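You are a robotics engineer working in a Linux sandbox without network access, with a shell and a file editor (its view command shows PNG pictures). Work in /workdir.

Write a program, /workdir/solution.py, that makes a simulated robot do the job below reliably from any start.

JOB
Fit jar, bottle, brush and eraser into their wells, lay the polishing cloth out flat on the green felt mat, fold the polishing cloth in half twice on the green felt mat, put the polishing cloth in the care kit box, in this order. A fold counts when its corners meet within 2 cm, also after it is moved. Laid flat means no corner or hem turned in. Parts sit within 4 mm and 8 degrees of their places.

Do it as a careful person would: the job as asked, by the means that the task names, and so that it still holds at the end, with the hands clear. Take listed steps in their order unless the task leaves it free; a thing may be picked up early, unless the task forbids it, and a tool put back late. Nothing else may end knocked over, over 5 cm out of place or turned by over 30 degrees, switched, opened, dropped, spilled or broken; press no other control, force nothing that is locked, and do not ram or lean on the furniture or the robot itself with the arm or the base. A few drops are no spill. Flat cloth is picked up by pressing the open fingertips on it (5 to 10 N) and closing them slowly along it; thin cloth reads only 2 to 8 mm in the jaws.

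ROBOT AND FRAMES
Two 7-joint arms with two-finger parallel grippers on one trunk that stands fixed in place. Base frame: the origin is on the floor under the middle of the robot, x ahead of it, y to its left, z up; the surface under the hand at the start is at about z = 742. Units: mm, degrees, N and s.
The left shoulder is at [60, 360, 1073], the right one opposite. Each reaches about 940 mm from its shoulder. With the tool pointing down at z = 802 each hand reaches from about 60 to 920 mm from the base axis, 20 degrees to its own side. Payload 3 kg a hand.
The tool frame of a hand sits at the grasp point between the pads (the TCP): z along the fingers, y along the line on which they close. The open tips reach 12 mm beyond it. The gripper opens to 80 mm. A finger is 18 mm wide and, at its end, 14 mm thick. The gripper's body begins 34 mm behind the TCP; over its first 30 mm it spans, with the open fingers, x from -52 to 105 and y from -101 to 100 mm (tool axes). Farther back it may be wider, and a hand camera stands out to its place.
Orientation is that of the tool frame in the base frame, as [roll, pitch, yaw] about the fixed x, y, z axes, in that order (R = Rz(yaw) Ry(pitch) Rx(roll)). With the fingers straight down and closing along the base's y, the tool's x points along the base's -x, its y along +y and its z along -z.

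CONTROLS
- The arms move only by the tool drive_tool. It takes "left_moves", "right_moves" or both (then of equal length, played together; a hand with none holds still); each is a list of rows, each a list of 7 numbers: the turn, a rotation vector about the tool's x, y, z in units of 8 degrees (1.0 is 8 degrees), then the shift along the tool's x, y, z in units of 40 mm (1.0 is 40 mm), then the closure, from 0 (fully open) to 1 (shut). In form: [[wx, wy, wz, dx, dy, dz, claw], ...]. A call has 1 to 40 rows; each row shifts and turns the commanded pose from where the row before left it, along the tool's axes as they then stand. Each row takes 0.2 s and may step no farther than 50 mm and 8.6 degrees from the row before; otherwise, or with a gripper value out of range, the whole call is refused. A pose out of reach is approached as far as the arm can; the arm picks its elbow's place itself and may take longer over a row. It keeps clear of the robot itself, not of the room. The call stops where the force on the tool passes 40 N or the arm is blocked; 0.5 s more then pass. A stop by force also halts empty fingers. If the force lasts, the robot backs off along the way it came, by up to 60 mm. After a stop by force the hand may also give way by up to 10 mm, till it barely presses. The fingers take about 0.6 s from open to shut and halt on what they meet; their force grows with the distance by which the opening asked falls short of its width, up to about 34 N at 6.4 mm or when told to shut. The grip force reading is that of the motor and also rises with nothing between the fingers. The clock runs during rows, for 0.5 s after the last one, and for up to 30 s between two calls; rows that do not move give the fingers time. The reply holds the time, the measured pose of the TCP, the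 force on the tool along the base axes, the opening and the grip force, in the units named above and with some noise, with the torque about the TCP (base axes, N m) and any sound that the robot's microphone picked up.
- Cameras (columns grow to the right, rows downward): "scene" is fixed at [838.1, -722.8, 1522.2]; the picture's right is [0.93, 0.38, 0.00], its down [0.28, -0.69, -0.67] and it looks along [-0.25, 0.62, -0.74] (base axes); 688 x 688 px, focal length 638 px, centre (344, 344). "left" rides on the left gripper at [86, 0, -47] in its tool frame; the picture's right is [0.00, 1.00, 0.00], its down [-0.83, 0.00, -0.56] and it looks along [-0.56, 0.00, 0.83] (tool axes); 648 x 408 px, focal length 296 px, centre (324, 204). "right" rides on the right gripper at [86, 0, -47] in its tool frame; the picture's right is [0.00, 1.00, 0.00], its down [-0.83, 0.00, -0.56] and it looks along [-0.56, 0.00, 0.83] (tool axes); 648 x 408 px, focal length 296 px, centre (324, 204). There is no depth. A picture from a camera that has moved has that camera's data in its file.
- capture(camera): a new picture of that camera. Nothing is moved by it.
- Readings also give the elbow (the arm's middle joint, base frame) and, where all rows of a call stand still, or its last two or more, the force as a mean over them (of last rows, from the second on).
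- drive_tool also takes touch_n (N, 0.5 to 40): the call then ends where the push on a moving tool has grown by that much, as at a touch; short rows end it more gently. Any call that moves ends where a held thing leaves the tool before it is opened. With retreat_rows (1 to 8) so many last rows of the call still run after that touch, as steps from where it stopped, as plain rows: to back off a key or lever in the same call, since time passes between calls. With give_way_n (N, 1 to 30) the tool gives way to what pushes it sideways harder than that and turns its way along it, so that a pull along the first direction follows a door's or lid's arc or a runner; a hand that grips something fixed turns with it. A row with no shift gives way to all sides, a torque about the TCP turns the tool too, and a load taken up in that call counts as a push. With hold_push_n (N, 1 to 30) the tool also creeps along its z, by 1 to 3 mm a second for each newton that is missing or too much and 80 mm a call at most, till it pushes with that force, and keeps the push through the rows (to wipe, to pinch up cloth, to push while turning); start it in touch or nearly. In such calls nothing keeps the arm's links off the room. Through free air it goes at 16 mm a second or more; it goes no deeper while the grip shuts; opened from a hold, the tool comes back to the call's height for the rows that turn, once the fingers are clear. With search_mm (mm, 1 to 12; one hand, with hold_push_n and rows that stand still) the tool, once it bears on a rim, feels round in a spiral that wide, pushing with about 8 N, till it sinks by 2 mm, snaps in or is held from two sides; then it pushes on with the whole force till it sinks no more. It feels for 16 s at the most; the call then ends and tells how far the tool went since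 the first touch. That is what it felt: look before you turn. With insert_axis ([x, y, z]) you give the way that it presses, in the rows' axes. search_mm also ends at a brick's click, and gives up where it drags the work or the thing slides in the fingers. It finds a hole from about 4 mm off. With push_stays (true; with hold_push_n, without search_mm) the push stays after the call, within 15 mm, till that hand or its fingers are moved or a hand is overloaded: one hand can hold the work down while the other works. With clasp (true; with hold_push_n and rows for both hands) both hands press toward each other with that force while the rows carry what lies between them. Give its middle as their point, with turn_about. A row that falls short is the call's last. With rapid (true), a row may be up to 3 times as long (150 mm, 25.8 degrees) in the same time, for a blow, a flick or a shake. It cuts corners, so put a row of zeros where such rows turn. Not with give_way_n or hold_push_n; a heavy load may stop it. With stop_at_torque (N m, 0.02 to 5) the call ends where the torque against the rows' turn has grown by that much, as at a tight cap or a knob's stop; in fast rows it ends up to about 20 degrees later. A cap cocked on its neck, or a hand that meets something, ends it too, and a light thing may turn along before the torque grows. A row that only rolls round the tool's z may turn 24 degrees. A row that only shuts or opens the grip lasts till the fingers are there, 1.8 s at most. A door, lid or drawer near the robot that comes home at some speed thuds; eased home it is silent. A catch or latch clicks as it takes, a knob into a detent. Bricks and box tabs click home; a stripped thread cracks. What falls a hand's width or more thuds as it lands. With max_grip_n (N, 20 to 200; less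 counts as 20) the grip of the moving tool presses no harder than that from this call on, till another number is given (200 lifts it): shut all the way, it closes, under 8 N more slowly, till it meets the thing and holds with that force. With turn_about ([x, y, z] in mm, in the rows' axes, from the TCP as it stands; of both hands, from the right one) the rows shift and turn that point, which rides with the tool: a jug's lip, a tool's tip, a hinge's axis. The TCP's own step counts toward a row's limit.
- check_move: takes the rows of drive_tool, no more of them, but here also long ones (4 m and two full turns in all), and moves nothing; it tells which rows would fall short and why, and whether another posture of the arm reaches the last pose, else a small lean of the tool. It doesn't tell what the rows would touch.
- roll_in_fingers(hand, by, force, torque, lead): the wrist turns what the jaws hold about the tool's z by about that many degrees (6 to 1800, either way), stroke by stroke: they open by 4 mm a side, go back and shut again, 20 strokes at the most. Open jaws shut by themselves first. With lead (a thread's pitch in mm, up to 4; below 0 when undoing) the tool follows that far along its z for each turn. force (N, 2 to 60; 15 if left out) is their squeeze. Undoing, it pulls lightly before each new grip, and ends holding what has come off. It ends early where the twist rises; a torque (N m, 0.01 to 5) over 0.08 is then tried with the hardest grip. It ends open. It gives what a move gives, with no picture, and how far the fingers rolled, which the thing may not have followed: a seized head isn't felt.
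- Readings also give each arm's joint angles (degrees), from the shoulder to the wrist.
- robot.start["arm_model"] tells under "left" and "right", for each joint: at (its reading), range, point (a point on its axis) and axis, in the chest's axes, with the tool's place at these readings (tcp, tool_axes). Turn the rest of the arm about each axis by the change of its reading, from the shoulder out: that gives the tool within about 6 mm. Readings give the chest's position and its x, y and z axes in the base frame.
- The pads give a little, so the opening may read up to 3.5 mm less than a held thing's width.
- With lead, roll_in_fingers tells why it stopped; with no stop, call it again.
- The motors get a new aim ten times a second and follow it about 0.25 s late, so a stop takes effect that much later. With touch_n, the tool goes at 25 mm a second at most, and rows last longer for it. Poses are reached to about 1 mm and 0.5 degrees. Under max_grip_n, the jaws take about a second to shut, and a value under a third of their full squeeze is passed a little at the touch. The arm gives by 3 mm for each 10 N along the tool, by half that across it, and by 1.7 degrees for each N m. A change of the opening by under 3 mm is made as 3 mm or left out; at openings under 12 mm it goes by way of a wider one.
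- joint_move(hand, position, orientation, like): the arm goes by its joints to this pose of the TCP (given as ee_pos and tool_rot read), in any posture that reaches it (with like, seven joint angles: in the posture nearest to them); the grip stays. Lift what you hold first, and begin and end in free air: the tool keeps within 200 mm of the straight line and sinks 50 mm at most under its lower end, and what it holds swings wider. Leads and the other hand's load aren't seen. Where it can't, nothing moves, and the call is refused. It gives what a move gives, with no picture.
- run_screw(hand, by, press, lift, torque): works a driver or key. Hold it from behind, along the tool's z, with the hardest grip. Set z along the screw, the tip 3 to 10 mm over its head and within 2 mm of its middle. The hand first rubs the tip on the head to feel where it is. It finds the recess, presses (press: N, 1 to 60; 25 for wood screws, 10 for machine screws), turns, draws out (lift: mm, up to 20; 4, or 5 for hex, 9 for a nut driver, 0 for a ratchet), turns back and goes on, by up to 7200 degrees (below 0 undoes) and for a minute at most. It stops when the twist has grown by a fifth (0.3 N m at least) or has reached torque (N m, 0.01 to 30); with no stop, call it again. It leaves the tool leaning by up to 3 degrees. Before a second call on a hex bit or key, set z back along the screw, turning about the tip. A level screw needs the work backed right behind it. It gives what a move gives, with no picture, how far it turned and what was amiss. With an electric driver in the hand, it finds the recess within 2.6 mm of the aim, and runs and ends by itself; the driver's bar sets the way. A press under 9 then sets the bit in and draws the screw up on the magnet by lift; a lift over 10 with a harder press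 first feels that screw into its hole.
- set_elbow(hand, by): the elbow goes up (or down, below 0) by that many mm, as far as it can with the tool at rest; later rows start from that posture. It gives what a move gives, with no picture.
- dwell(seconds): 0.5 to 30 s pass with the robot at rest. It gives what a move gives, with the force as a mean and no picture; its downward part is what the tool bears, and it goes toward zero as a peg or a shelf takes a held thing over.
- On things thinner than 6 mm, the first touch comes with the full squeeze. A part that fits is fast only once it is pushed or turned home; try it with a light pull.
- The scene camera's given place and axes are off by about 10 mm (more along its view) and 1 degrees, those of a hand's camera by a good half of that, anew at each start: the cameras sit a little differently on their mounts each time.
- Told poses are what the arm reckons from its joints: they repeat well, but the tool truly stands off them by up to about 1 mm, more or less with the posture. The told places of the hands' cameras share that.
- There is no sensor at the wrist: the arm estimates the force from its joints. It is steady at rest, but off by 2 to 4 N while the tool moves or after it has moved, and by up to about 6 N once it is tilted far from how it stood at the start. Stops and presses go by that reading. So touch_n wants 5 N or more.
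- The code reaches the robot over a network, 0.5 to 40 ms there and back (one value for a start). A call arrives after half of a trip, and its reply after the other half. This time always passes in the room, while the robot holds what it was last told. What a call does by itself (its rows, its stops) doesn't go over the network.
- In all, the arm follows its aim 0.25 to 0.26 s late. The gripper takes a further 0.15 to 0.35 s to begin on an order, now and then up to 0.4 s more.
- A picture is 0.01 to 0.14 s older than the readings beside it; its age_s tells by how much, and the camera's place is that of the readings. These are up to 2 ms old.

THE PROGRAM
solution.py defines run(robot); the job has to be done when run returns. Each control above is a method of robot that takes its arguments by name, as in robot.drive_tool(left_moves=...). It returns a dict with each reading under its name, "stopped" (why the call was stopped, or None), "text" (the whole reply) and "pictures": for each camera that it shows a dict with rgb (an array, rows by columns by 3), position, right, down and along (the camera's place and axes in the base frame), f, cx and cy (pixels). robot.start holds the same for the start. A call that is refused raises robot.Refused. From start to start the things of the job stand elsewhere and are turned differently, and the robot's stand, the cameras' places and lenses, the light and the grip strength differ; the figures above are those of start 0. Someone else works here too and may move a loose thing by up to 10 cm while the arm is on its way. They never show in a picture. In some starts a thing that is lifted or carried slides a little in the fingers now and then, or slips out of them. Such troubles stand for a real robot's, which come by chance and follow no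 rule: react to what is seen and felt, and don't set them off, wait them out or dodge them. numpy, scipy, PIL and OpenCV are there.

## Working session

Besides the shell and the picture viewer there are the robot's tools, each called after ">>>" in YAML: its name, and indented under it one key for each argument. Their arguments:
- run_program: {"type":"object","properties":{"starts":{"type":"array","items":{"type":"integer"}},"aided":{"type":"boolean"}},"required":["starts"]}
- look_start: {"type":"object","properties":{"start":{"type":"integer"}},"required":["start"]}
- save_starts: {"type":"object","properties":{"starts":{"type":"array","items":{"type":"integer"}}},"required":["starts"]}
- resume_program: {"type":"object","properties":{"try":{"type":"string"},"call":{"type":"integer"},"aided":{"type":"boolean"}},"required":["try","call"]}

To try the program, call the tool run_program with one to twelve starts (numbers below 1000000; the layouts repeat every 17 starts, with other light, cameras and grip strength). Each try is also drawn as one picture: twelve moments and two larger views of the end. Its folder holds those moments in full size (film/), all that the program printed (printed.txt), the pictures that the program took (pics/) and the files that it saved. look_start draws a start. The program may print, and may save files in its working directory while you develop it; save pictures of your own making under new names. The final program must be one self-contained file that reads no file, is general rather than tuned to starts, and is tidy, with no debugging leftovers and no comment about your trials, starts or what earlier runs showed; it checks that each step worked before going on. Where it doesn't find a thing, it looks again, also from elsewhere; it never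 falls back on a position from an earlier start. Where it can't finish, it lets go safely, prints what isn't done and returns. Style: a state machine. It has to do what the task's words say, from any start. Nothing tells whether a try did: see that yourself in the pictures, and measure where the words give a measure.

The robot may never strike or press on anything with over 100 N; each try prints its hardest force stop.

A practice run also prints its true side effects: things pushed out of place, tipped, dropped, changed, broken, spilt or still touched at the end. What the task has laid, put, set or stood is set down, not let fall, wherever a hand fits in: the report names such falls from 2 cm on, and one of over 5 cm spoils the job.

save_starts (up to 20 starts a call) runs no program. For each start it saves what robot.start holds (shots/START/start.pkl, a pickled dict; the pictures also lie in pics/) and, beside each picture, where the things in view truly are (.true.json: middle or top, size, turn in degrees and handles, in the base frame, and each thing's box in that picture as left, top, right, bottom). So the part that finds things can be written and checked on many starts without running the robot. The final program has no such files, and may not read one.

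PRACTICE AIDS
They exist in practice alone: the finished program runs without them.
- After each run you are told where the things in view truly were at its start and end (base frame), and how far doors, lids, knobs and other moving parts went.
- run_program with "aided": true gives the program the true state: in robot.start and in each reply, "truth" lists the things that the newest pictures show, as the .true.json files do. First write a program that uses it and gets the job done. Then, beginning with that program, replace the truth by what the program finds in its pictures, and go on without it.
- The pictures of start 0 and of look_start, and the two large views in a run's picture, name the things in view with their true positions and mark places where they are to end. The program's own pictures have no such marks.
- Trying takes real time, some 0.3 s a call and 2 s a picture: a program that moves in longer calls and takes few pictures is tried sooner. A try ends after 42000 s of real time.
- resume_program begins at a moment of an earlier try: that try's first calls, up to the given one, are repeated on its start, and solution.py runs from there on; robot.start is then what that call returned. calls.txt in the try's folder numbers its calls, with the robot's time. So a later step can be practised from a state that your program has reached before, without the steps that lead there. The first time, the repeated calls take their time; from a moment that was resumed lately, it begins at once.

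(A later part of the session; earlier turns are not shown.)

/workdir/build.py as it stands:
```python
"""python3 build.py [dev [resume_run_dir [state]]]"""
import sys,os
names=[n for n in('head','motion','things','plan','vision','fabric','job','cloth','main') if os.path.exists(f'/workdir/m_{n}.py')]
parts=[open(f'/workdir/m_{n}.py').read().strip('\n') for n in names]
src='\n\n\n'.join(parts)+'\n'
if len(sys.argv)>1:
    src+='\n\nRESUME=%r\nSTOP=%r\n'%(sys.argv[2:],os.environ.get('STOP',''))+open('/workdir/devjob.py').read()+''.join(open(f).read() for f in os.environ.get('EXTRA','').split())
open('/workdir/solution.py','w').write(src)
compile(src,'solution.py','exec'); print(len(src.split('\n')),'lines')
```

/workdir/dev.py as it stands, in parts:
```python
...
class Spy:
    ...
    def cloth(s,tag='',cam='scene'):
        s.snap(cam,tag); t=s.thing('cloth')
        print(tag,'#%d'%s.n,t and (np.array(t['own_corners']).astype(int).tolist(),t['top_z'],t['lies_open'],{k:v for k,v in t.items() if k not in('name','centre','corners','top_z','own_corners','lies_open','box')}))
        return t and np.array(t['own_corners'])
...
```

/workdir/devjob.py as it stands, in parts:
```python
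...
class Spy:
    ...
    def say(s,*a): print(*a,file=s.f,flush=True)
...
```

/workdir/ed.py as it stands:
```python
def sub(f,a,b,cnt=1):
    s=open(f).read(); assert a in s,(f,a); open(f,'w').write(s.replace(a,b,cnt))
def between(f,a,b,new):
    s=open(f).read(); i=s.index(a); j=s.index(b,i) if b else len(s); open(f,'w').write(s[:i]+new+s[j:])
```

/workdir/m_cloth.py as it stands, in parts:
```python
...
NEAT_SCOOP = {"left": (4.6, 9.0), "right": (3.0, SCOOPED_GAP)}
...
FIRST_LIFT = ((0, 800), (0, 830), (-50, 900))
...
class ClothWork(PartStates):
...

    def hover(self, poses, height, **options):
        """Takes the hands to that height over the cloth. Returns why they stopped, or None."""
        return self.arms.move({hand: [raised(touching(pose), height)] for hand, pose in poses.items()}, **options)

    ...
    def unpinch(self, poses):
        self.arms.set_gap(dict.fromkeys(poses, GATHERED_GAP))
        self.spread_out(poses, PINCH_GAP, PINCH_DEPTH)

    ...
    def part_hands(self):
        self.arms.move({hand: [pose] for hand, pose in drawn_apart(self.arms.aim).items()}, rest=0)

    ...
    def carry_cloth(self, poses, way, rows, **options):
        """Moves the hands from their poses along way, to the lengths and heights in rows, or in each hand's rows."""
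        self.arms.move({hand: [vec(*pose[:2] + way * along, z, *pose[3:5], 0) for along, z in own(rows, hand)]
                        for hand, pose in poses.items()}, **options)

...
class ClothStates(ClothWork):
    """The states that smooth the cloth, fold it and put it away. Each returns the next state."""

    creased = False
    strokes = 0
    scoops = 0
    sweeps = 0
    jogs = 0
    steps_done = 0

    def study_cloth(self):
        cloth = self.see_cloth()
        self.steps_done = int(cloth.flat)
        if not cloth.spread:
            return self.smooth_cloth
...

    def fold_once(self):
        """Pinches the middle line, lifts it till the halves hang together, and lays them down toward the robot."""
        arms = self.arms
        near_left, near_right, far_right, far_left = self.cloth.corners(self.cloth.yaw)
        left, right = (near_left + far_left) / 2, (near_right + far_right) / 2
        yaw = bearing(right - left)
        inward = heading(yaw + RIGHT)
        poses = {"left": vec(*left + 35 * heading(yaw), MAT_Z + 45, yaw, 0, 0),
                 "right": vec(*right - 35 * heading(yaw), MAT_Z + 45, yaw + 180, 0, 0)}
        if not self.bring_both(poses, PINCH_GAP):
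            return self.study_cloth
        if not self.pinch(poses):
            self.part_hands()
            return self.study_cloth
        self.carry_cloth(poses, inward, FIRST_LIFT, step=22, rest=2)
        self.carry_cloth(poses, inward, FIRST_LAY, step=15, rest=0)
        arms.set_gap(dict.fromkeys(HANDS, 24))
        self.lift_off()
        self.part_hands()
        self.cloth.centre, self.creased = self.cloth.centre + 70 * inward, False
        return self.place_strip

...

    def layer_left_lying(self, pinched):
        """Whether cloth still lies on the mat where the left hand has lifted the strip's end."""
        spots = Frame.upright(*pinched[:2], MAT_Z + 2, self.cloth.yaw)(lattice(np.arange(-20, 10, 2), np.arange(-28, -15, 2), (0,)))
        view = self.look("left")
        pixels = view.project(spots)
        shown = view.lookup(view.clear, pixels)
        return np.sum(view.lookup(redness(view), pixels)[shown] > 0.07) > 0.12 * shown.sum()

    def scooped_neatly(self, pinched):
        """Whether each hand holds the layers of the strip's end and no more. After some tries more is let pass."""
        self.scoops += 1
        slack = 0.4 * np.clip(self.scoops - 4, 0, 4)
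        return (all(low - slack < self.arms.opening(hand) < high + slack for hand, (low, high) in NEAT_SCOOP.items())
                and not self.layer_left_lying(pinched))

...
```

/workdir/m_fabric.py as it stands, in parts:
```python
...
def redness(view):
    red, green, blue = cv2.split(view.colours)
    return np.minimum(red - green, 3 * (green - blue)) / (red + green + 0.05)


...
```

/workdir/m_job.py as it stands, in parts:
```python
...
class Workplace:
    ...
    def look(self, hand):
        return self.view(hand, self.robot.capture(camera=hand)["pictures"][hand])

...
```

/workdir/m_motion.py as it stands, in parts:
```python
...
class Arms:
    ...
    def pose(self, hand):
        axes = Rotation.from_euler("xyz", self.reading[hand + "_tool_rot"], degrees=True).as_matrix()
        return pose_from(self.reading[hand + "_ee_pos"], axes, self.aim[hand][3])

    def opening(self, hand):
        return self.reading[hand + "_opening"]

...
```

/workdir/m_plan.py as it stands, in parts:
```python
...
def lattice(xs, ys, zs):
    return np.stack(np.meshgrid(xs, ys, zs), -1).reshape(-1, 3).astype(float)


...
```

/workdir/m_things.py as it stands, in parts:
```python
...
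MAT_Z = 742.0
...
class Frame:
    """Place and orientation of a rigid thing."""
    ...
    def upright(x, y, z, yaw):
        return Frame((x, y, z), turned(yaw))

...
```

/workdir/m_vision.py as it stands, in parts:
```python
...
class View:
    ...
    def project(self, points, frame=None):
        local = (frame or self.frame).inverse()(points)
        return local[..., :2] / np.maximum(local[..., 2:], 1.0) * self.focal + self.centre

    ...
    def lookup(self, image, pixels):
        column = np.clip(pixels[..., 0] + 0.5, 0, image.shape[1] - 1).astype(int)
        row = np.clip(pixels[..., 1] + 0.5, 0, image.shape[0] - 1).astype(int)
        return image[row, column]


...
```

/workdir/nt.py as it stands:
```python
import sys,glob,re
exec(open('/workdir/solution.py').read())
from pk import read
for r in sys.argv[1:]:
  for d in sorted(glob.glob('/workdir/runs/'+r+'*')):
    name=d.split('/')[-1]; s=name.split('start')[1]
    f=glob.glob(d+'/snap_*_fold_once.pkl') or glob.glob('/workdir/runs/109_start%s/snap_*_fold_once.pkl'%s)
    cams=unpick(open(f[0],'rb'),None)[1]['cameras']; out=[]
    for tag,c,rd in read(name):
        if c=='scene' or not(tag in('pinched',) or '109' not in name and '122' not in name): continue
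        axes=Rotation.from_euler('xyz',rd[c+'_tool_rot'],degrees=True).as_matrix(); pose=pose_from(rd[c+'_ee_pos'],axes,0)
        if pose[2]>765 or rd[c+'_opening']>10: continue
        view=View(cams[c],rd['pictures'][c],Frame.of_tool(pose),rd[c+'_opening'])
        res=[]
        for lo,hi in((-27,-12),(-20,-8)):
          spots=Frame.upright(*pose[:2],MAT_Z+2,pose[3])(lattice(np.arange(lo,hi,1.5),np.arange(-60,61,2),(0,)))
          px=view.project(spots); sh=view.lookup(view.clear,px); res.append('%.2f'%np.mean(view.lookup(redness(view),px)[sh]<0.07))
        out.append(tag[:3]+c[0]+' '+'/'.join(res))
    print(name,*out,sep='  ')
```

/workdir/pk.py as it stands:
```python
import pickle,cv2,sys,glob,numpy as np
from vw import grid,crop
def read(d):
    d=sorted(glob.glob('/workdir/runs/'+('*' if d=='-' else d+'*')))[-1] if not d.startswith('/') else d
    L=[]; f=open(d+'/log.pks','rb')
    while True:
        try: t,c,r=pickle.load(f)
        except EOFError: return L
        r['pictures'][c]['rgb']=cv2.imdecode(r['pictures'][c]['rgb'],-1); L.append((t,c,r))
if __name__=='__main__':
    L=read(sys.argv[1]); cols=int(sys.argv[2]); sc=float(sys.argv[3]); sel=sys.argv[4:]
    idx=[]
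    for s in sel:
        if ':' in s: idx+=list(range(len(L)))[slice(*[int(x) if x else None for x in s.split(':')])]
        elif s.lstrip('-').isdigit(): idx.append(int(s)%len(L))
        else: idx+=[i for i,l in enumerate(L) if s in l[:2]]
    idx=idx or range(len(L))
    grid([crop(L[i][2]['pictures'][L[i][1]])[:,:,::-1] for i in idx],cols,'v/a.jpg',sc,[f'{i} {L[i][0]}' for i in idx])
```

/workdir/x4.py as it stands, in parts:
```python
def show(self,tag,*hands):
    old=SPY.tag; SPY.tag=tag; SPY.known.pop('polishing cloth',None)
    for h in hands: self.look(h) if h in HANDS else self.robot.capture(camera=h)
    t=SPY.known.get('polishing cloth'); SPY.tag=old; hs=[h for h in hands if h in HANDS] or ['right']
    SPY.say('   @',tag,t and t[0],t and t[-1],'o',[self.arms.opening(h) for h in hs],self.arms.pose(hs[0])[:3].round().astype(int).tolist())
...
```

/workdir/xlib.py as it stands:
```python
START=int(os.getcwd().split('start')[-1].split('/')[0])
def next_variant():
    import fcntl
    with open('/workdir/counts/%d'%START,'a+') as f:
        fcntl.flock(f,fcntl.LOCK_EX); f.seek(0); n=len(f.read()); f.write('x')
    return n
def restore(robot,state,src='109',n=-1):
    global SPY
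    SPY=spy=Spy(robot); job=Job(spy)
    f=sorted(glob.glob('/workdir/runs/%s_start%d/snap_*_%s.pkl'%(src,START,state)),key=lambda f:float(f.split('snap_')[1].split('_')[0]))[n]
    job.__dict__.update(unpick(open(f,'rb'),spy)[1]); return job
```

```bash
cd /workdir && sed -n 420,520p m_cloth.py; cat m_main.py; cat x13.py x4.py; cat x25.py; cat xlib.py
```

```text
        if np.all(np.abs(cloth.centre - start) < (15, 30)) and abs(cloth.yaw) < 10:
            return self.square_packet
        self.slide_cloth(vec(*cloth.centre, cloth.yaw), vec(*start, 0))
        return self.place_packet

    def square_packet(self):
        """Flattens the corner where the creases meet, if it is drawn in, and lines up the layers at the open corner."""
        cloth = self.cloth
        corner = cloth.square_tip(cloth.yaw - 135)
        if self.sweeps < 1 and np.linalg.norm(cloth.rim - corner, axis=1).min() > 18:
            self.sweeps += 1
            self.sweep_corner(corner, cloth.yaw - 135)
            return self.place_packet
        self.square_corner(cloth.yaw + 45)
        return self.take_packet

    def take_packet(self):
        """Shuts the fingers across the corner where the two creases meet."""
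        arms, cloth = self.arms, self.see_cloth(MAT_Z + 6)
        _, tip, _, far = cloth.corners(cloth.yaw)
        pose = touching(vec(*tip + 18 * unit(far - tip), 0, bearing(far - tip), 0, 0))
        self.bring("right", at_height(pose, TRAVEL_Z))
        if not self.cloth_stayed("right", 10):
            return self.place_packet
        arms.go("right", raised(pose, 35), rest=0)
        self.work_fingers(self.bear_down({"right": pose}, SLIDE_DEPTH), GATHERED_GAP)
        self.shut_on_cloth({"right": pose}, -0.5, 200)
        if self.holding_cloth(["right"]):
            return self.stow_packet
        arms.go("right", raised(pose, 50), gap=FULL_OPENING)
        return self.take_packet

    def stow_packet(self):
        """Draws the folded cloth over the box's wall. Its layers stay in line as long as it trails and never hangs."""
        arms = self.arms
        start = arms.aim["right"]
        tail, poses = start[:2] + TRAIL * heading(start[3]), [at_height(start, 785)]
        stops = [start[:2], *self.tray(np.insert(DRAW_PATH, 2, 0, axis=1))[:, :2]]
        for point in np.vstack([np.linspace(first, last, 2 + int(np.linalg.norm(last - first) / 14))[1:] for first, last in zip(stops, stops[1:])]):
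            tail = point + TRAIL * unit(tail - point)
            lead = np.interp(self.tray.inverse()((*point, 0))[1], (30, 110), (DRAW_LEAD, 0))
            pose = vec(*point, DRAW_Z, bearing(tail - point) + lead, -15, 0)
            poses.append(raised(pose, max(0.0, 10 - hand_clearance(pose, 0, self.obstacles()))))
        arms.go("right", *poses, step=16, rest=2)
        arms.set_gap({"right": 36})
        clear = arms.aim["right"] + vec(*-25 * heading(poses[-1][3]), 35, 0, 0, 0)
        arms.go("right", clear, raised(clear, 40), step=15)
        return self.check_packet

    def check_packet(self):
        """Sees whether the folded cloth lies in the tray, with its open corner in the tray's corner."""
        view = self.look_at(self.tray((-20, 0, 0)), 1000)
        self.check_box(view)
        cloth = Silhouette([self.unscreened(view)], self.mat.origin, TRAY_FLOOR + 6)
        rim = self.tray.inverse()(np.insert(cloth.rim, 2, 0, axis=1))[:, :2]
        if not cloth.found or np.abs(rim.mean(axis=0)).max() > TRAY_SIZE[0] / 2:
            return self.place_packet
        self.cloth = cloth
        if self.jogs < 2 and np.linalg.norm(rim - TRAY_CORNER, axis=1).min() > 12:
            return self.jog_packet
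        if not cloth.folded(2) or np.any(np.abs(rim) > np.abs(TRAY_CORNER) + 15):
            raise GiveUp("the cloth does not lie neatly in the box")
        self.steps_done = 4
        return self.check_parts

    def jog_packet(self):
        """Slides the folded cloth into a corner of the tray, whose walls push back the layers that stand out."""
        arms, cloth = self.arms, self.cloth
        middle = np.clip(self.tray.inverse()((*cloth.centre, 0))[:2], -35, 35)
        goal = TRAY_CORNER - JOG_DISTANCE * np.sign(TRAY_CORNER)
        first, last = (vec(*self.tray((*spot, 0))[:2] + 20 * heading(yaw - 45), TRAY_FLOOR + TIP_LENGTH + 3, yaw - 45, 0, 0)
                       for spot, yaw in ((middle, cloth.yaw), (goal, self.box.yaw)))
        *_, first = last, *takewhile(lambda pose: hand_clearance(pose, 60, self.obstacles()) > 1, np.linspace(last, first, 9))
        self.bring("right", at_height(first, TRAVEL_Z), 60)
        if self.cloth_stayed("right", 25):
            arms.go("right", raised(first, 12), step=25, rest=0)
            arms.go("right", first, step=4)
            arms.go("right", last, step=8, rest=2)
            arms.go("right", raised(last, 15), raised(last, 60), step=15, rest=0)
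            self.jogs += 1
        return self.check_packet

    def check_parts(self):
        """Sees, from as many sides as it takes, that every part still sits in its well."""
        doubtful = PARTS
        for turn in (0, 70, 140, -60):
            view = self.look_at(self.box((100, 0, 0)), 905, turn)
            self.check_box(view)
            doubtful = [part for part in doubtful if not self.sits_in_well(part, [view])]
            if not doubtful:
                break
        self.seated = [part for part in PARTS if part not in doubtful]
        return None
class Job(ClothStates):
    """Runs the states one after another, each a limited number of times."""

    VISITS = 14

    def run(self, state):
        visits = Counter()
        try:
            while state:
                visits[state.__name__, self.part] += 1
                if visits[state.__name__, self.part] > self.VISITS and state != self.choose_part:
                    raise GiveUp(f"{state.__name__} does not succeed")
                state = state()
        except Exception as reason:
            print(f"Stopped: {reason}.")
        undone = [f"fit the {part.name}" for part in PARTS if part not in self.seated] + [*CLOTH_STEPS[self.steps_done:]]
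        print("Not done: " + ", ".join(undone) + "." if undone else "Done.")
        with suppress(self.robot.Refused):
            self.withdraw()

    def withdraw(self):
        """Sets down whatever a hand still holds, and takes both hands clear."""
        arms = self.arms
        for hand in HANDS:
            if arms.gap[hand] == 0 and arms.opening(hand) > 1:
                arms.go(hand, at_height(arms.aim[hand], MAT_Z + 20), step=5, touch_n=6)
                arms.set_gap({hand: min(FULL_OPENING, arms.opening(hand) + 20)})
        arms.travel(PARK, dict.fromkeys(HANDS, FULL_OPENING))


def run(robot):
    job = Job(robot)
    job.run(job.survey)

_carry=ClothWork.carry_cloth
def carry_cloth(self,poses,way,rows,**k):
    if rows is FIRST_LIFT: self.show('pinched','left','right')
    if rows is SECOND_LAY: self.show('Dlift','right')
    _carry(self,poses,way,rows,**k)
    if rows is SECOND_LAY: self.show('over','right')
ClothWork.carry_cloth=carry_cloth
_spread=ClothWork.spread_out
def spread_out(self,*a):
    if SPY.tag=='fold_twice': self.show('risen','right')
    _spread(self,*a)
    if SPY.tag=='fold_twice': self.show('after','right')
ClothWork.spread_out=spread_out
_sq=ClothStates.square_packet
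def square_packet(self):
    c=self.cloth; note('missing %.1f share %.3f'%(np.linalg.norm(c.rim-c.square_tip(c.yaw-135),axis=1).min(),c.share))
    return _sq(self)
ClothStates.square_packet=square_packet

def show(self,tag,*hands):
    old=SPY.tag; SPY.tag=tag; SPY.known.pop('polishing cloth',None)
    for h in hands: self.look(h) if h in HANDS else self.robot.capture(camera=h)
    t=SPY.known.get('polishing cloth'); SPY.tag=old; hs=[h for h in hands if h in HANDS] or ['right']
    SPY.say('   @',tag,t and t[0],t and t[-1],'o',[self.arms.opening(h) for h in hs],self.arms.pose(hs[0])[:3].round().astype(int).tolist())
Job.show=show

def run(robot):
    src,state,n={378:('142','press_crease',0),376:('142','place_strip',3),381:('148','place_strip',4),399:('148','place_strip',3)}[START]
    self=restore(robot,state,src,n); self.arms.reading=robot.start; V=next_variant(); print('variant',V)
    state=self.press_crease if state=='press_crease' else self.smooth_strip
    for k in range(16):
        if not state or state==self.take_packet: break
        SPY.tag=state.__name__; SPY.say('== '+SPY.tag); print(SPY.tag); state=state()

START=int(os.getcwd().split('start')[-1].split('/')[0])
def next_variant():
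    import fcntl
    with open('/workdir/counts/%d'%START,'a+') as f:
        fcntl.flock(f,fcntl.LOCK_EX); f.seek(0); n=len(f.read()); f.write('x')
    return n
def restore(robot,state,src='109',n=-1):
    global SPY
    SPY=spy=Spy(robot); job=Job(spy)
    f=sorted(glob.glob('/workdir/runs/%s_start%d/snap_*_%s.pkl'%(src,START,state)),key=lambda f:float(f.split('snap_')[1].split('_')[0]))[n]
    job.__dict__.update(unpick(open(f,'rb'),spy)[1]); return job
```

```bash
cd /workdir && EXTRA="x4.py x13.py" python3 build.py dev && timeout 550 python3 nt.py 151_ 148_ 142_ 136_ 135_
```

```text
2034 lines
151_start414  pinl 0.01/0.00  pinr 0.00/0.00
151_start415  pinl 0.21/0.08  pinr 0.02/0.00
151_start416  pinl 0.00/0.00  pinr 0.01/0.00  over 0.46/0.21
151_start417  pinl 0.03/0.00  pinr 0.19/0.08
151_start418  pinl 0.05/0.00  pinr 0.01/0.00
151_start419  pinl 0.13/0.00  pinr 0.01/0.00
151_start420  pinl 0.02/0.00  pinr 0.00/0.00
151_start421  pinl 0.00/0.00  pinr 0.02/0.00
151_start422  pinl 0.06/0.00  pinr 0.02/0.00
151_start423  pinl 0.07/0.00  pinr 0.00/0.00
151_start429  pinl 0.02/0.00  pinr 0.00/0.00  over 0.26/0.14
151_start430  pinl 0.02/0.00  pinr 0.01/0.00
148_start380  pinl 0.06/0.00  pinr 0.00/0.00
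148_start381  pinl 0.00/0.00  pinr 0.00/0.00
148_start382  pinl 0.02/0.00  pinr 0.01/0.00
148_start383  pinl 0.10/0.01  pinr 0.00/0.00
148_start384  pinl 0.22/0.09  pinr 0.01/0.00
148_start395  pinl 0.03/0.00  pinr 0.00/0.00
148_start396  pinl 0.06/0.00  pinr 0.01/0.00
148_start398  pinl 0.06/0.00  pinr 0.01/0.00
148_start399  pinl 0.01/0.00  pinr 0.00/0.00
148_start400  pinl 0.28/0.13  pinr 0.00/0.00
148_start401  pinl 0.02/0.00  pinr 0.00/0.00
148_start412  pinl 0.07/0.00  pinr 0.00/0.00
142_start368  pinl 0.00/0.00  pinr 0.00/0.00
142_start369  pinl 0.24/0.13  pinr 0.01/0.00
142_start370  pinl 0.02/0.00  pinr 0.01/0.00
142_start371  pinl 0.03/0.00  pinr 0.02/0.00
142_start372  pinl 0.20/0.10  pinr 0.00/0.00  over 0.22/0.14
142_start373  pinl 0.15/0.04  pinr 0.01/0.00
142_start374  pinl 0.16/0.06  pinr 0.02/0.00
142_start375  pinl 0.07/0.00  pinr 0.00/0.00
142_start376  pinl 0.26/0.10  pinr 0.00/0.00
142_start377  pinl 0.01/0.00  pinr 0.00/0.00
142_start378  pinl 0.05/0.00  pinr 0.00/0.00
142_start379  pinl 0.02/0.00  pinr 0.00/0.00
136_start356  pinl 0.04/0.00  pinr 0.01/0.00
136_start357  pinl 0.01/0.00  pinr 0.01/0.00
136_start358  pinl 0.06/0.00  pinr 0.00/0.00
136_start359  pinl 0.02/0.00  pinr 0.02/0.00
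136_start360  pinl 0.30/0.14  pinr 0.00/0.00
136_start361  pinl 0.01/0.00  pinr 0.02/0.00
136_start362  pinl 0.00/0.00  pinr 0.00/0.00
136_start363  pinl 0.05/0.00  pinr 0.00/0.00
136_start364  pinl 0.06/0.00  pinr 0.00/0.00
136_start365  pinl 0.01/0.00  pinr 0.00/0.00
136_start366  pinl 0.21/0.11  pinr 0.00/0.00
136_start367  pinl 0.07/0.00  pinr 0.01/0.00
135_start344  pinl 0.36/0.20  pinr 0.00/0.00
135_start345  pinl 0.03/0.00  pinr 0.01/0.00
135_start346  pinl 0.02/0.00  pinr 0.00/0.00
135_start347  pinl 0.30/0.15  pinr 0.00/0.00  over 0.24/0.14
135_start348  pinl 0.01/0.00  pinr 0.00/0.00
135_start349  pinl 0.04/0.00  pinr 0.00/0.00
135_start350  pinl 0.02/0.00  pinr 0.00/0.00
135_start351  pinl 0.03/0.00  pinr 0.03/0.00
135_start352  pinl 0.32/0.17  pinr 0.00/0.00
135_start353  pinl 0.28/0.13  pinr 0.02/0.00
135_start354  pinl 0.06/0.00  pinr 0.00/0.00
135_start355  pinl 0.07/0.00  pinr 0.00/0.00  over 0.41/0.17
```

```bash
cd /workdir && cat pt.py cz.py | head -60; python3 nt.py 109_start320 133_ 109_start31 2>&1 | head -40
```

```text
# python3 pt.py COLS SCALE state tag:cam,tag:cam run run ...
import sys
from pk import read
from vw import grid
ims=[];lab=[]
for r in sys.argv[4:]:
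    L=read(r)
    for w in sys.argv[3].split(','):
        t,c,*n=w.split(':'); m=[i for i,x in enumerate(L) if x[0]==t and x[1][0]==c]
        if not m: continue
        i=m[int(n[0]) if n else -1]; im=L[i][2]['pictures'][L[i][1]]['rgb'][:,:,::-1]
        if c=='s':
            import cv2; im=cv2.resize(im[180:490,60:552],(648,408))
        ims.append(im); lab.append(f'{r} {i} {t}')
grid(ims,int(sys.argv[1]),'v/a.jpg',float(sys.argv[2]),lab)
# python3 cz.py COLS SCALE tag:cam:n,... runs : crops round the orange cloth
import sys,cv2,numpy as np
from pk import read
from vw import grid
ims=[];lab=[]
for r in sys.argv[4:]:
    L=read(r)
    for w in sys.argv[3].split(','):
        t,c,*n=w.split(':'); m=[i for i,x in enumerate(L) if x[0]==t and (c=='*' or x[1][0]==c)]
        if not m or (n and int(n[0])>=len(m)): ims.append(np.zeros((300,300,3),np.uint8)); lab.append(r[4:]+' none'); continue
        i=m[int(n[0]) if n else -1]; im=L[i][2]['pictures'][L[i][1]]['rgb'][:,:,::-1].copy()
        b,g,rr=cv2.split(im.astype(float)); k=((rr-g)/(rr+g+10)>0.17)&((g-b)/(rr+g+10)>0.08)
        n_,lb,stt,ce=cv2.connectedComponentsWithStats(k.astype(np.uint8)); j=1+np.argmax(stt[1:,4]); x,y,w_,h,_=stt[j]
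        s=max(w_,h)*0.62; cx,cy=x+w_/2,y+h/2; M=np.array([[150/s,0,150-cx*150/s],[0,150/s,150-cy*150/s]])
        ims.append(cv2.warpAffine(im,M,(300,300),flags=cv2.INTER_CUBIC)); lab.append(f'{r.split("start")[-1]} {i} {t[:8]}')
grid(ims,int(sys.argv[1]),'v/a.jpg',float(sys.argv[2]),lab)
109_start320
133_start332  pinl 0.34/0.20  pinr 0.00/0.00
133_start333  pinl 0.23/0.10  pinr 0.00/0.00
133_start334  pinl 0.00/0.00  pinr 0.01/0.00
133_start335  pinl 0.00/0.00  pinr 0.13/0.06
133_start336  pinl 0.03/0.00  pinr 0.00/0.00
Traceback (most recent call last):
  File "/workdir/nt.py", line 8, in <module>
    cams=unpick(open(f[0],'rb'),None)[1]['cameras']; out=[]
                     ~^^^
IndexError: list index out of range
```

```bash
cd /workdir && python3 pt.py 4 0.7 pinched:l,pinched:r 151_start415 151_start416 151_start417 135_start344 133_start335 142_start376
```

```text
(no output)
```

View /workdir/v/a.jpg

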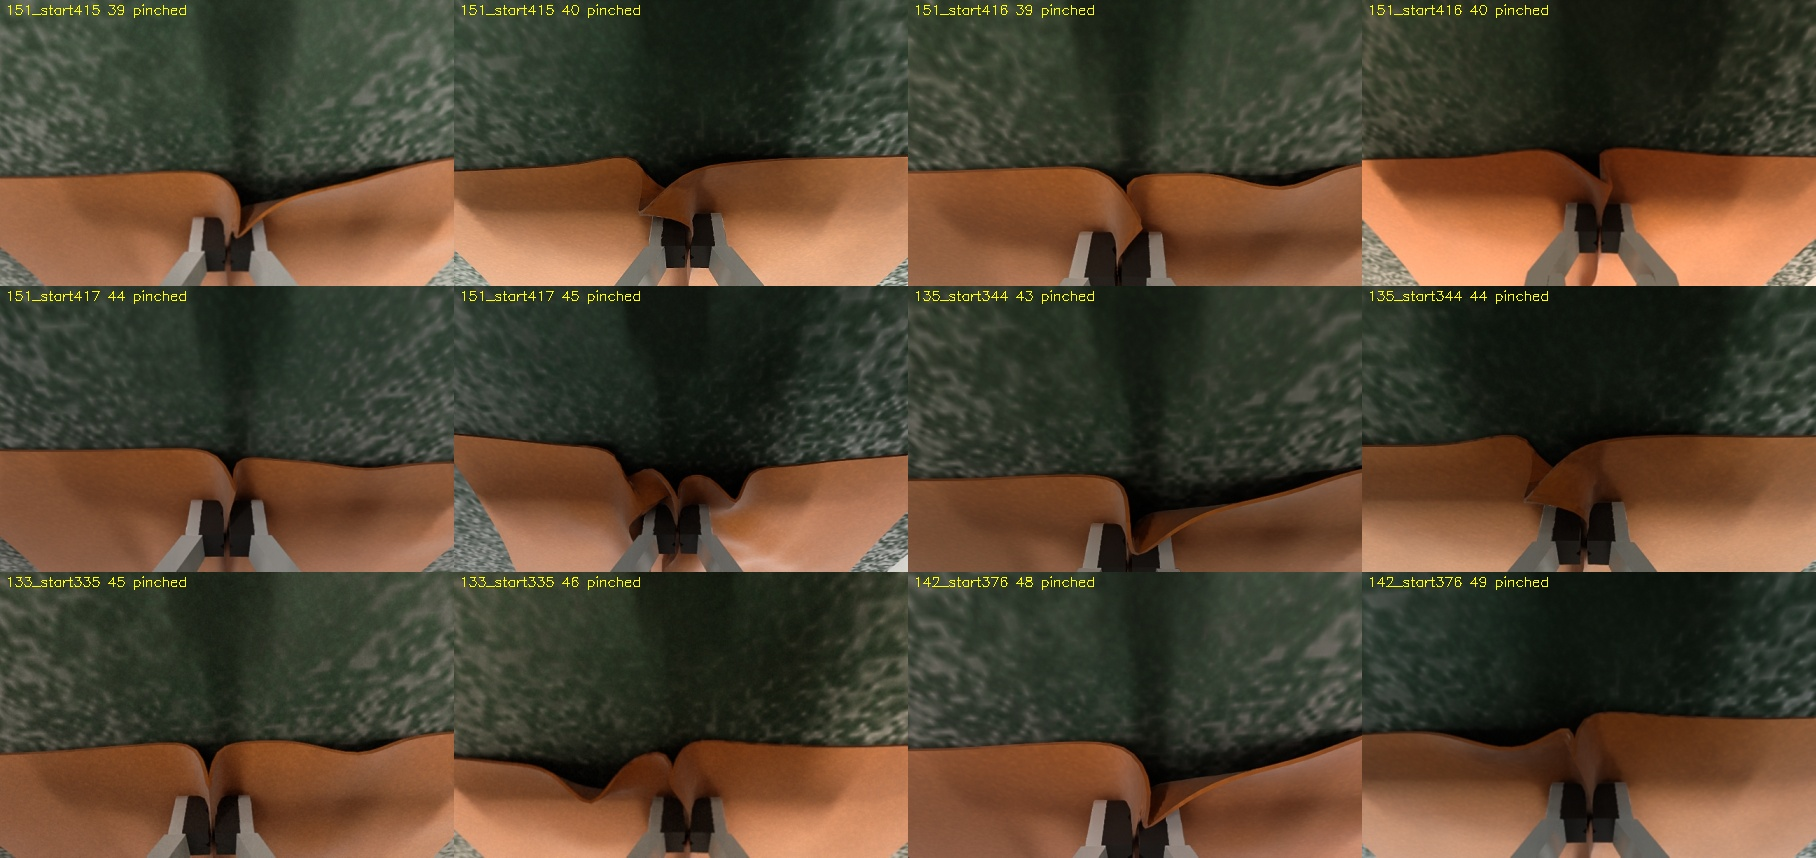

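```bash
cd /workdir && cp m_cloth.py old_cloth14.txt && python3 - <<'E'
from ed import *
f='m_cloth.py'
sub(f,'''    def hover(self, poses, height, **options):''','''    def cloth_cover(self, hand, spot, yaw, along, across):
        """The share of a patch of the mat beside a spot that the hand's camera sees covered by cloth."""
        view = self.look(hand)
        pixels = view.project(Frame.upright(*spot[:2], MAT_Z + 2, yaw)(lattice(along, across, (0,))))
        shown = view.lookup(view.clear, pixels)
        return np.sum(view.lookup(redness(view), pixels)[shown] > 0.07) / max(1, shown.sum())

    def hover(self, poses, height, **options):''')
between(f,'    def layer_left_lying(self','    def scooped_neatly','')
print(open(f).read().count('layer_left_lying'))
E
grep -n "scooped_neatly" -A8 m_cloth.py | head -30; cat ed.py; sed -n 1,12p runs/151_start417/calls.txt; ls runs/151_start417 | head -50; grep -n "fold_once" -B3 -A6 runs/151_start417/printed.txt | head -60
```

```text
1
377:    def scooped_neatly(self, pinched):
378-        """Whether each hand holds the layers of the strip's end and no more. After some tries more is let pass."""
379-        self.scoops += 1
380-        slack = 0.4 * np.clip(self.scoops - 4, 0, 4)
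381-        return (all(low - slack < self.arms.opening(hand) < high + slack for hand, (low, high) in NEAT_SCOOP.items())
382-                and not self.layer_left_lying(pinched))
383-
384-    def fold_twice(self):
385-        """Scoops up both layers at the strip's right end and lays them on its left end."""
--
395:        if not self.scooped_neatly(held["left"]):
396-            self.hover(held, 4, step=15)
397-            self.work_fingers(dict(arms.aim), PINCH_GAP, inward / 2)
398-            self.lift_off()
399-            self.part_hands()
400-            return self.smooth_strip
401-        self.carry_cloth(held, way, SECOND_LAY, step=18)
402-        self.work_fingers(dict(arms.aim), 50, -inward / 2)
403-        self.lift_off()
def sub(f,a,b,cnt=1):
    s=open(f).read(); assert a in s,(f,a); open(f,'w').write(s.replace(a,b,cnt))
def between(f,a,b,new):
    s=open(f).read(); i=s.index(a); j=s.index(b,i) if b else len(s); open(f,'w').write(s[:i]+new+s[j:])
1 1.2 s drive_tool
2 2.9 s drive_tool
3 2.9 s capture
4 3.0 s capture
5 3.7 s drive_tool
6 5.2 s drive_tool
7 5.2 s capture
8 5.3 s capture
9 7.4 s drive_tool
10 10.5 s drive_tool
11 10.6 s capture
12 10.6 s capture
calls.txt
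film
film.png
log.pks
pics
printed.txt
snap_0.0_001_survey.pkl
snap_104.0_017_choose_part.pkl
snap_104.0_018_take_part.pkl
snap_117.8_019_carry_part.pkl
snap_125.8_020_insert_part.pkl
snap_129.8_021_let_go.pkl
snap_133.1_022_choose_part.pkl
snap_133.1_023_take_part.pkl
snap_142.6_024_carry_part.pkl
snap_149.2_025_insert_part.pkl
snap_155.4_026_let_go.pkl
snap_158.6_027_choose_part.pkl
snap_158.6_028_study_cloth.pkl
snap_165.5_029_smooth_cloth.pkl
snap_17.9_002_choose_part.pkl
snap_17.9_003_take_part.pkl
snap_177.7_030_study_cloth.pkl
snap_186.3_031_smooth_cloth.pkl
snap_201.3_032_study_cloth.pkl
snap_208.1_033_centre_cloth.pkl
snap_216.2_034_study_cloth.pkl
snap_219.2_035_fold_once.pkl
snap_244.1_036_place_strip.pkl
snap_251.5_037_press_crease.pkl
snap_278.8_038_place_strip.pkl
snap_295.9_039_place_strip.pkl
snap_298.8_040_fold_twice.pkl
snap_324.4_041_smooth_strip.pkl
snap_357.9_042_place_strip.pkl
snap_362.7_043_fold_twice.pkl
snap_385.8_044_smooth_strip.pkl
snap_422.0_045_place_strip.pkl
snap_43.8_004_carry_part.pkl
snap_430.7_046_fold_twice.pkl
snap_456.4_047_smooth_strip.pkl
snap_49.6_005_insert_part.pkl
snap_494.4_048_place_strip.pkl
snap_502.9_049_fold_twice.pkl
snap_528.7_050_smooth_strip.pkl
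snap_54.9_006_let_go.pkl
snap_565.1_051_place_strip.pkl
snap_57.5_007_choose_part.pkl
snap_57.5_008_take_part.pkl
snap_573.5_052_fold_twice.pkl
1:inspect_part smooth_cloth smooth_cloth centre_cloth fold_once press_crease fold_twice smooth_strip fold_twice smooth_strip fold_twice smooth_strip fold_twice smooth_strip fold_twice smooth_strip fold_twice smooth_strip fold_twice square_packet take_packet stow_packet check_packet jog_packet check_packet check_parts Done.
```

```bash
cd /workdir && python3 - <<'E'
from ed import *
f='m_cloth.py'
sub(f,'''        return (all(low - slack < self.arms.opening(hand) < high + slack for hand, (low, high) in NEAT_SCOOP.items())
                and not self.layer_left_lying(pinched))
''','''        return (all(low - slack < self.arms.opening(hand) < high + slack for hand, (low, high) in NEAT_SCOOP.items())
                and self.cloth_cover("left", pinched, self.cloth.yaw, np.arange(-20, 10, 2), np.arange(-28, -15, 2)) <= 0.12)
''')
sub(f,'''Whether each hand holds the layers of the strip's end and no more. After some tries more is let pass."""''','''Whether each hand holds the strip's layers and no more, with none left lying. After some tries more is let pass."""''')
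sub(f,'''    def fold_once(self):''','''    def pinched_neatly(self, pose):
        """Whether the hem beside the right hand's pinch has stayed in place, as it does with a single ridge."""
        self.pinches += 1
        return self.pinches > 3 or self.cloth_cover("right", pose, pose[3], np.arange(-27, -12, 1.5), np.arange(-60, 61, 2)) > 0.9

    def fold_once(self):''')
sub(f,'''            self.part_hands()
            return self.study_cloth
        self.carry_cloth(poses, inward, FIRST_LIFT''','''            self.part_hands()
            return self.study_cloth
        if not self.pinched_neatly(poses["right"]):
            self.unpinch(poses)
            self.part_hands()
            return self.smooth_cloth
        self.carry_cloth(poses, inward, FIRST_LIFT''')
sub(f,'''    strokes = 0
''','''    strokes = 0
    pinches = 0
''')
E
cat > x26.py <<'E'

def run(robot):
    src,state,n={417:('151','fold_once',0),320:('109','fold_once',0),335:('133','fold_once',0)}[START]
    self=restore(robot,state,src,n); self.arms.reading=robot.start; V=next_variant(); print('variant',V)
    state=self.fold_once
    for k in range(26):
        if not state or state==self.take_packet: break
        SPY.tag=state.__name__; SPY.say('== '+SPY.tag); print(SPY.tag); state=state()
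    self.show('end','right')
E
rm -rf counts; mkdir counts; EXTRA="x4.py x13.py xlib.py x26.py" python3 build.py dev
awk '$2+0>=217 && $2+0<=221' runs/151_start417/calls.txt; ls runs/109_start320 | grep fold_once;  ls runs/133_start335 | grep fold_once; cat all.sh
```

```text
2064 lines
157 217.5 s drive_tool
158 219.2 s drive_tool
159 219.2 s capture
160 220.1 s drive_tool
snap_212.6_034_fold_once.pkl
snap_226.4_037_fold_once.pkl
python3 rep.py $1_ && python3 lay.py $1_; grep -o "missing.*" runs/$1_*/trace.txt | sed "s/runs.$1_start//;s/.trace.txt//;s/missing//;s/ share//" | tr '\n' ';'
```

```bash
cd /workdir && awk '$2+0>=211 && $2+0<=214' runs/109_start320/calls.txt; awk '$2+0>=225 && $2+0<=227.5' runs/133_start335/calls.txt
```

```text
164 212.6 s drive_tool
165 212.6 s capture
166 213.5 s drive_tool
165 226.4 s drive_tool
166 226.4 s capture
167 227.3 s drive_tool
```

>>> resume_program:
  try: "151_start417"
  call: 159
  aided: true

```text
start 417: the program ran to its end; ended at 463 s after 179 calls; force stops 0; side effects: none; picture: runs/152_start417/film.png
truly, at the start (base frame, mm): shoe cream jar middle [517.0, 16.0, 763.0], turned 84.0 degrees; sole wash bottle middle [618.0, -121.0, 788.0], turned 137.0 degrees; polish brush middle [494.0, -106.0, 760.0], turned -112.0 degrees; suede eraser middle [749.0, -63.0, 758.0], turned -34.0 degrees; polishing cloth middle [725.0, 167.0, 753.0], its own corners [[631.0, 264.0, 744.0], [546.0, 163.0, 743.0], [826.0, 99.0, 743.0], [900.0, 189.0, 748.0]], 39% lying open; green felt mat top [710.0, -115.0, 742.0], turned 90.0 degrees; care kit box top [616.0, -420.0, 746.0], turned -90.0 degrees; care kit box middle [655.0, -420.0, 755.0], turned -90.0 degrees; number one cube middle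 [580.0, 440.0, 754.0], turned -96.0 degrees
truly, at the end (base frame, mm): shoe cream jar middle [758.0, -354.0, 771.0], turned 84.0 degrees; sole wash bottle middle [758.0, -412.0, 796.0], turned 137.0 degrees; polish brush middle [773.0, -479.0, 768.0], turned -90.0 degrees; suede eraser middle [735.0, -478.0, 766.0], turned -90.0 degrees; polishing cloth middle [614.0, -99.0, 746.0], its own corners [[691.0, -26.0, 743.0], [683.0, -31.0, 758.0], [685.0, -30.0, 746.0], [685.0, -29.0, 745.0]], 28% lying open; green felt mat top [710.0, -115.0, 742.0], turned 90.0 degrees; care kit box top [616.0, -420.0, 746.0], turned -90.0 degrees; care kit box middle [655.0, -420.0, 755.0], turned -90.0 degrees
variant 0
fold_once
smooth_cloth
study_cloth
smooth_cloth
study_cloth
centre_cloth
study_cloth
fold_once
place_strip
place_strip
press_crease
place_strip
fold_twice
place_packet
place_packet
square_packet
```

>>> resume_program:
  try: "109_start320"
  call: 165
  aided: true

```text
start 320: the program ran to its end; ended at 793 s after 398 calls; force stops 0; side effects: none; picture: runs/153_start320/film.png
truly, at the start (base frame, mm): shoe cream jar middle [715.0, -62.0, 763.0], turned 164.0 degrees; sole wash bottle middle [607.0, -32.0, 788.0], turned -163.0 degrees; polish brush middle [508.0, -128.0, 760.0], turned 117.0 degrees; suede eraser middle [784.0, -142.0, 758.0], turned -76.0 degrees; polishing cloth middle [694.0, 143.0, 753.0], its own corners [[587.0, 227.0, 744.0], [517.0, 114.0, 743.0], [805.0, 93.0, 743.0], [864.0, 192.0, 750.0]], 39% lying open; green felt mat top [710.0, -115.0, 742.0], turned 90.0 degrees; care kit box top [616.0, -420.0, 746.0], turned -90.0 degrees; care kit box middle [655.0, -420.0, 755.0], turned -90.0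 degrees; number one cube middle [580.0, 440.0, 754.0], turned -96.0 degrees; harbour style block middle [642.0, 445.0, 754.0], turned -87.0 degrees; sale header middle [780.0, 460.0, 781.0], turned -90.0 degrees; header rack middle [780.0, 460.0, 750.0], turned -90.0 degrees; number zero cube middle [642.0, 530.0, 754.0], turned -82.0 degrees; dune style block middle [580.0, 530.0, 754.0], turned -90.0 degrees; meadow style block middle [704.0, 530.0, 754.0], turned -88.0 degrees
truly, at the end (base frame, mm): shoe cream jar middle [758.0, -354.0, 771.0], turned 164.0 degrees; sole wash bottle middle [758.0, -412.0, 796.0], turned -163.0 degrees; polish brush middle [774.0, -478.0, 768.0], turned 90.0 degrees; suede eraser middle [735.0, -478.0, 766.0], turned -90.0 degrees; polishing cloth middle [610.0, -102.0, 748.0], its own corners [[679.0, -43.0, 743.0], [653.0, -50.0, 763.0], [688.0, -21.0, 759.0], [683.0, -50.0, 744.0]], 28% lying open; green felt mat top [710.0, -115.0, 742.0], turned 90.0 degrees; care kit box top [616.0, -420.0, 746.0], turned -90.0 degrees; care kit box middle [655.0, -420.0, 755.0], turned -90.0 degrees
variant 0
fold_once
place_strip
press_crease
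place_strip
fold_twice
smooth_strip
place_strip
fold_twice
smooth_strip
place_strip
fold_twice
smooth_strip
place_strip
fold_twice
smooth_strip
place_strip
fold_twice
smooth_strip
place_strip
fold_twice
smooth_strip
place_strip
fold_twice
place_packet
place_packet
square_packet
```

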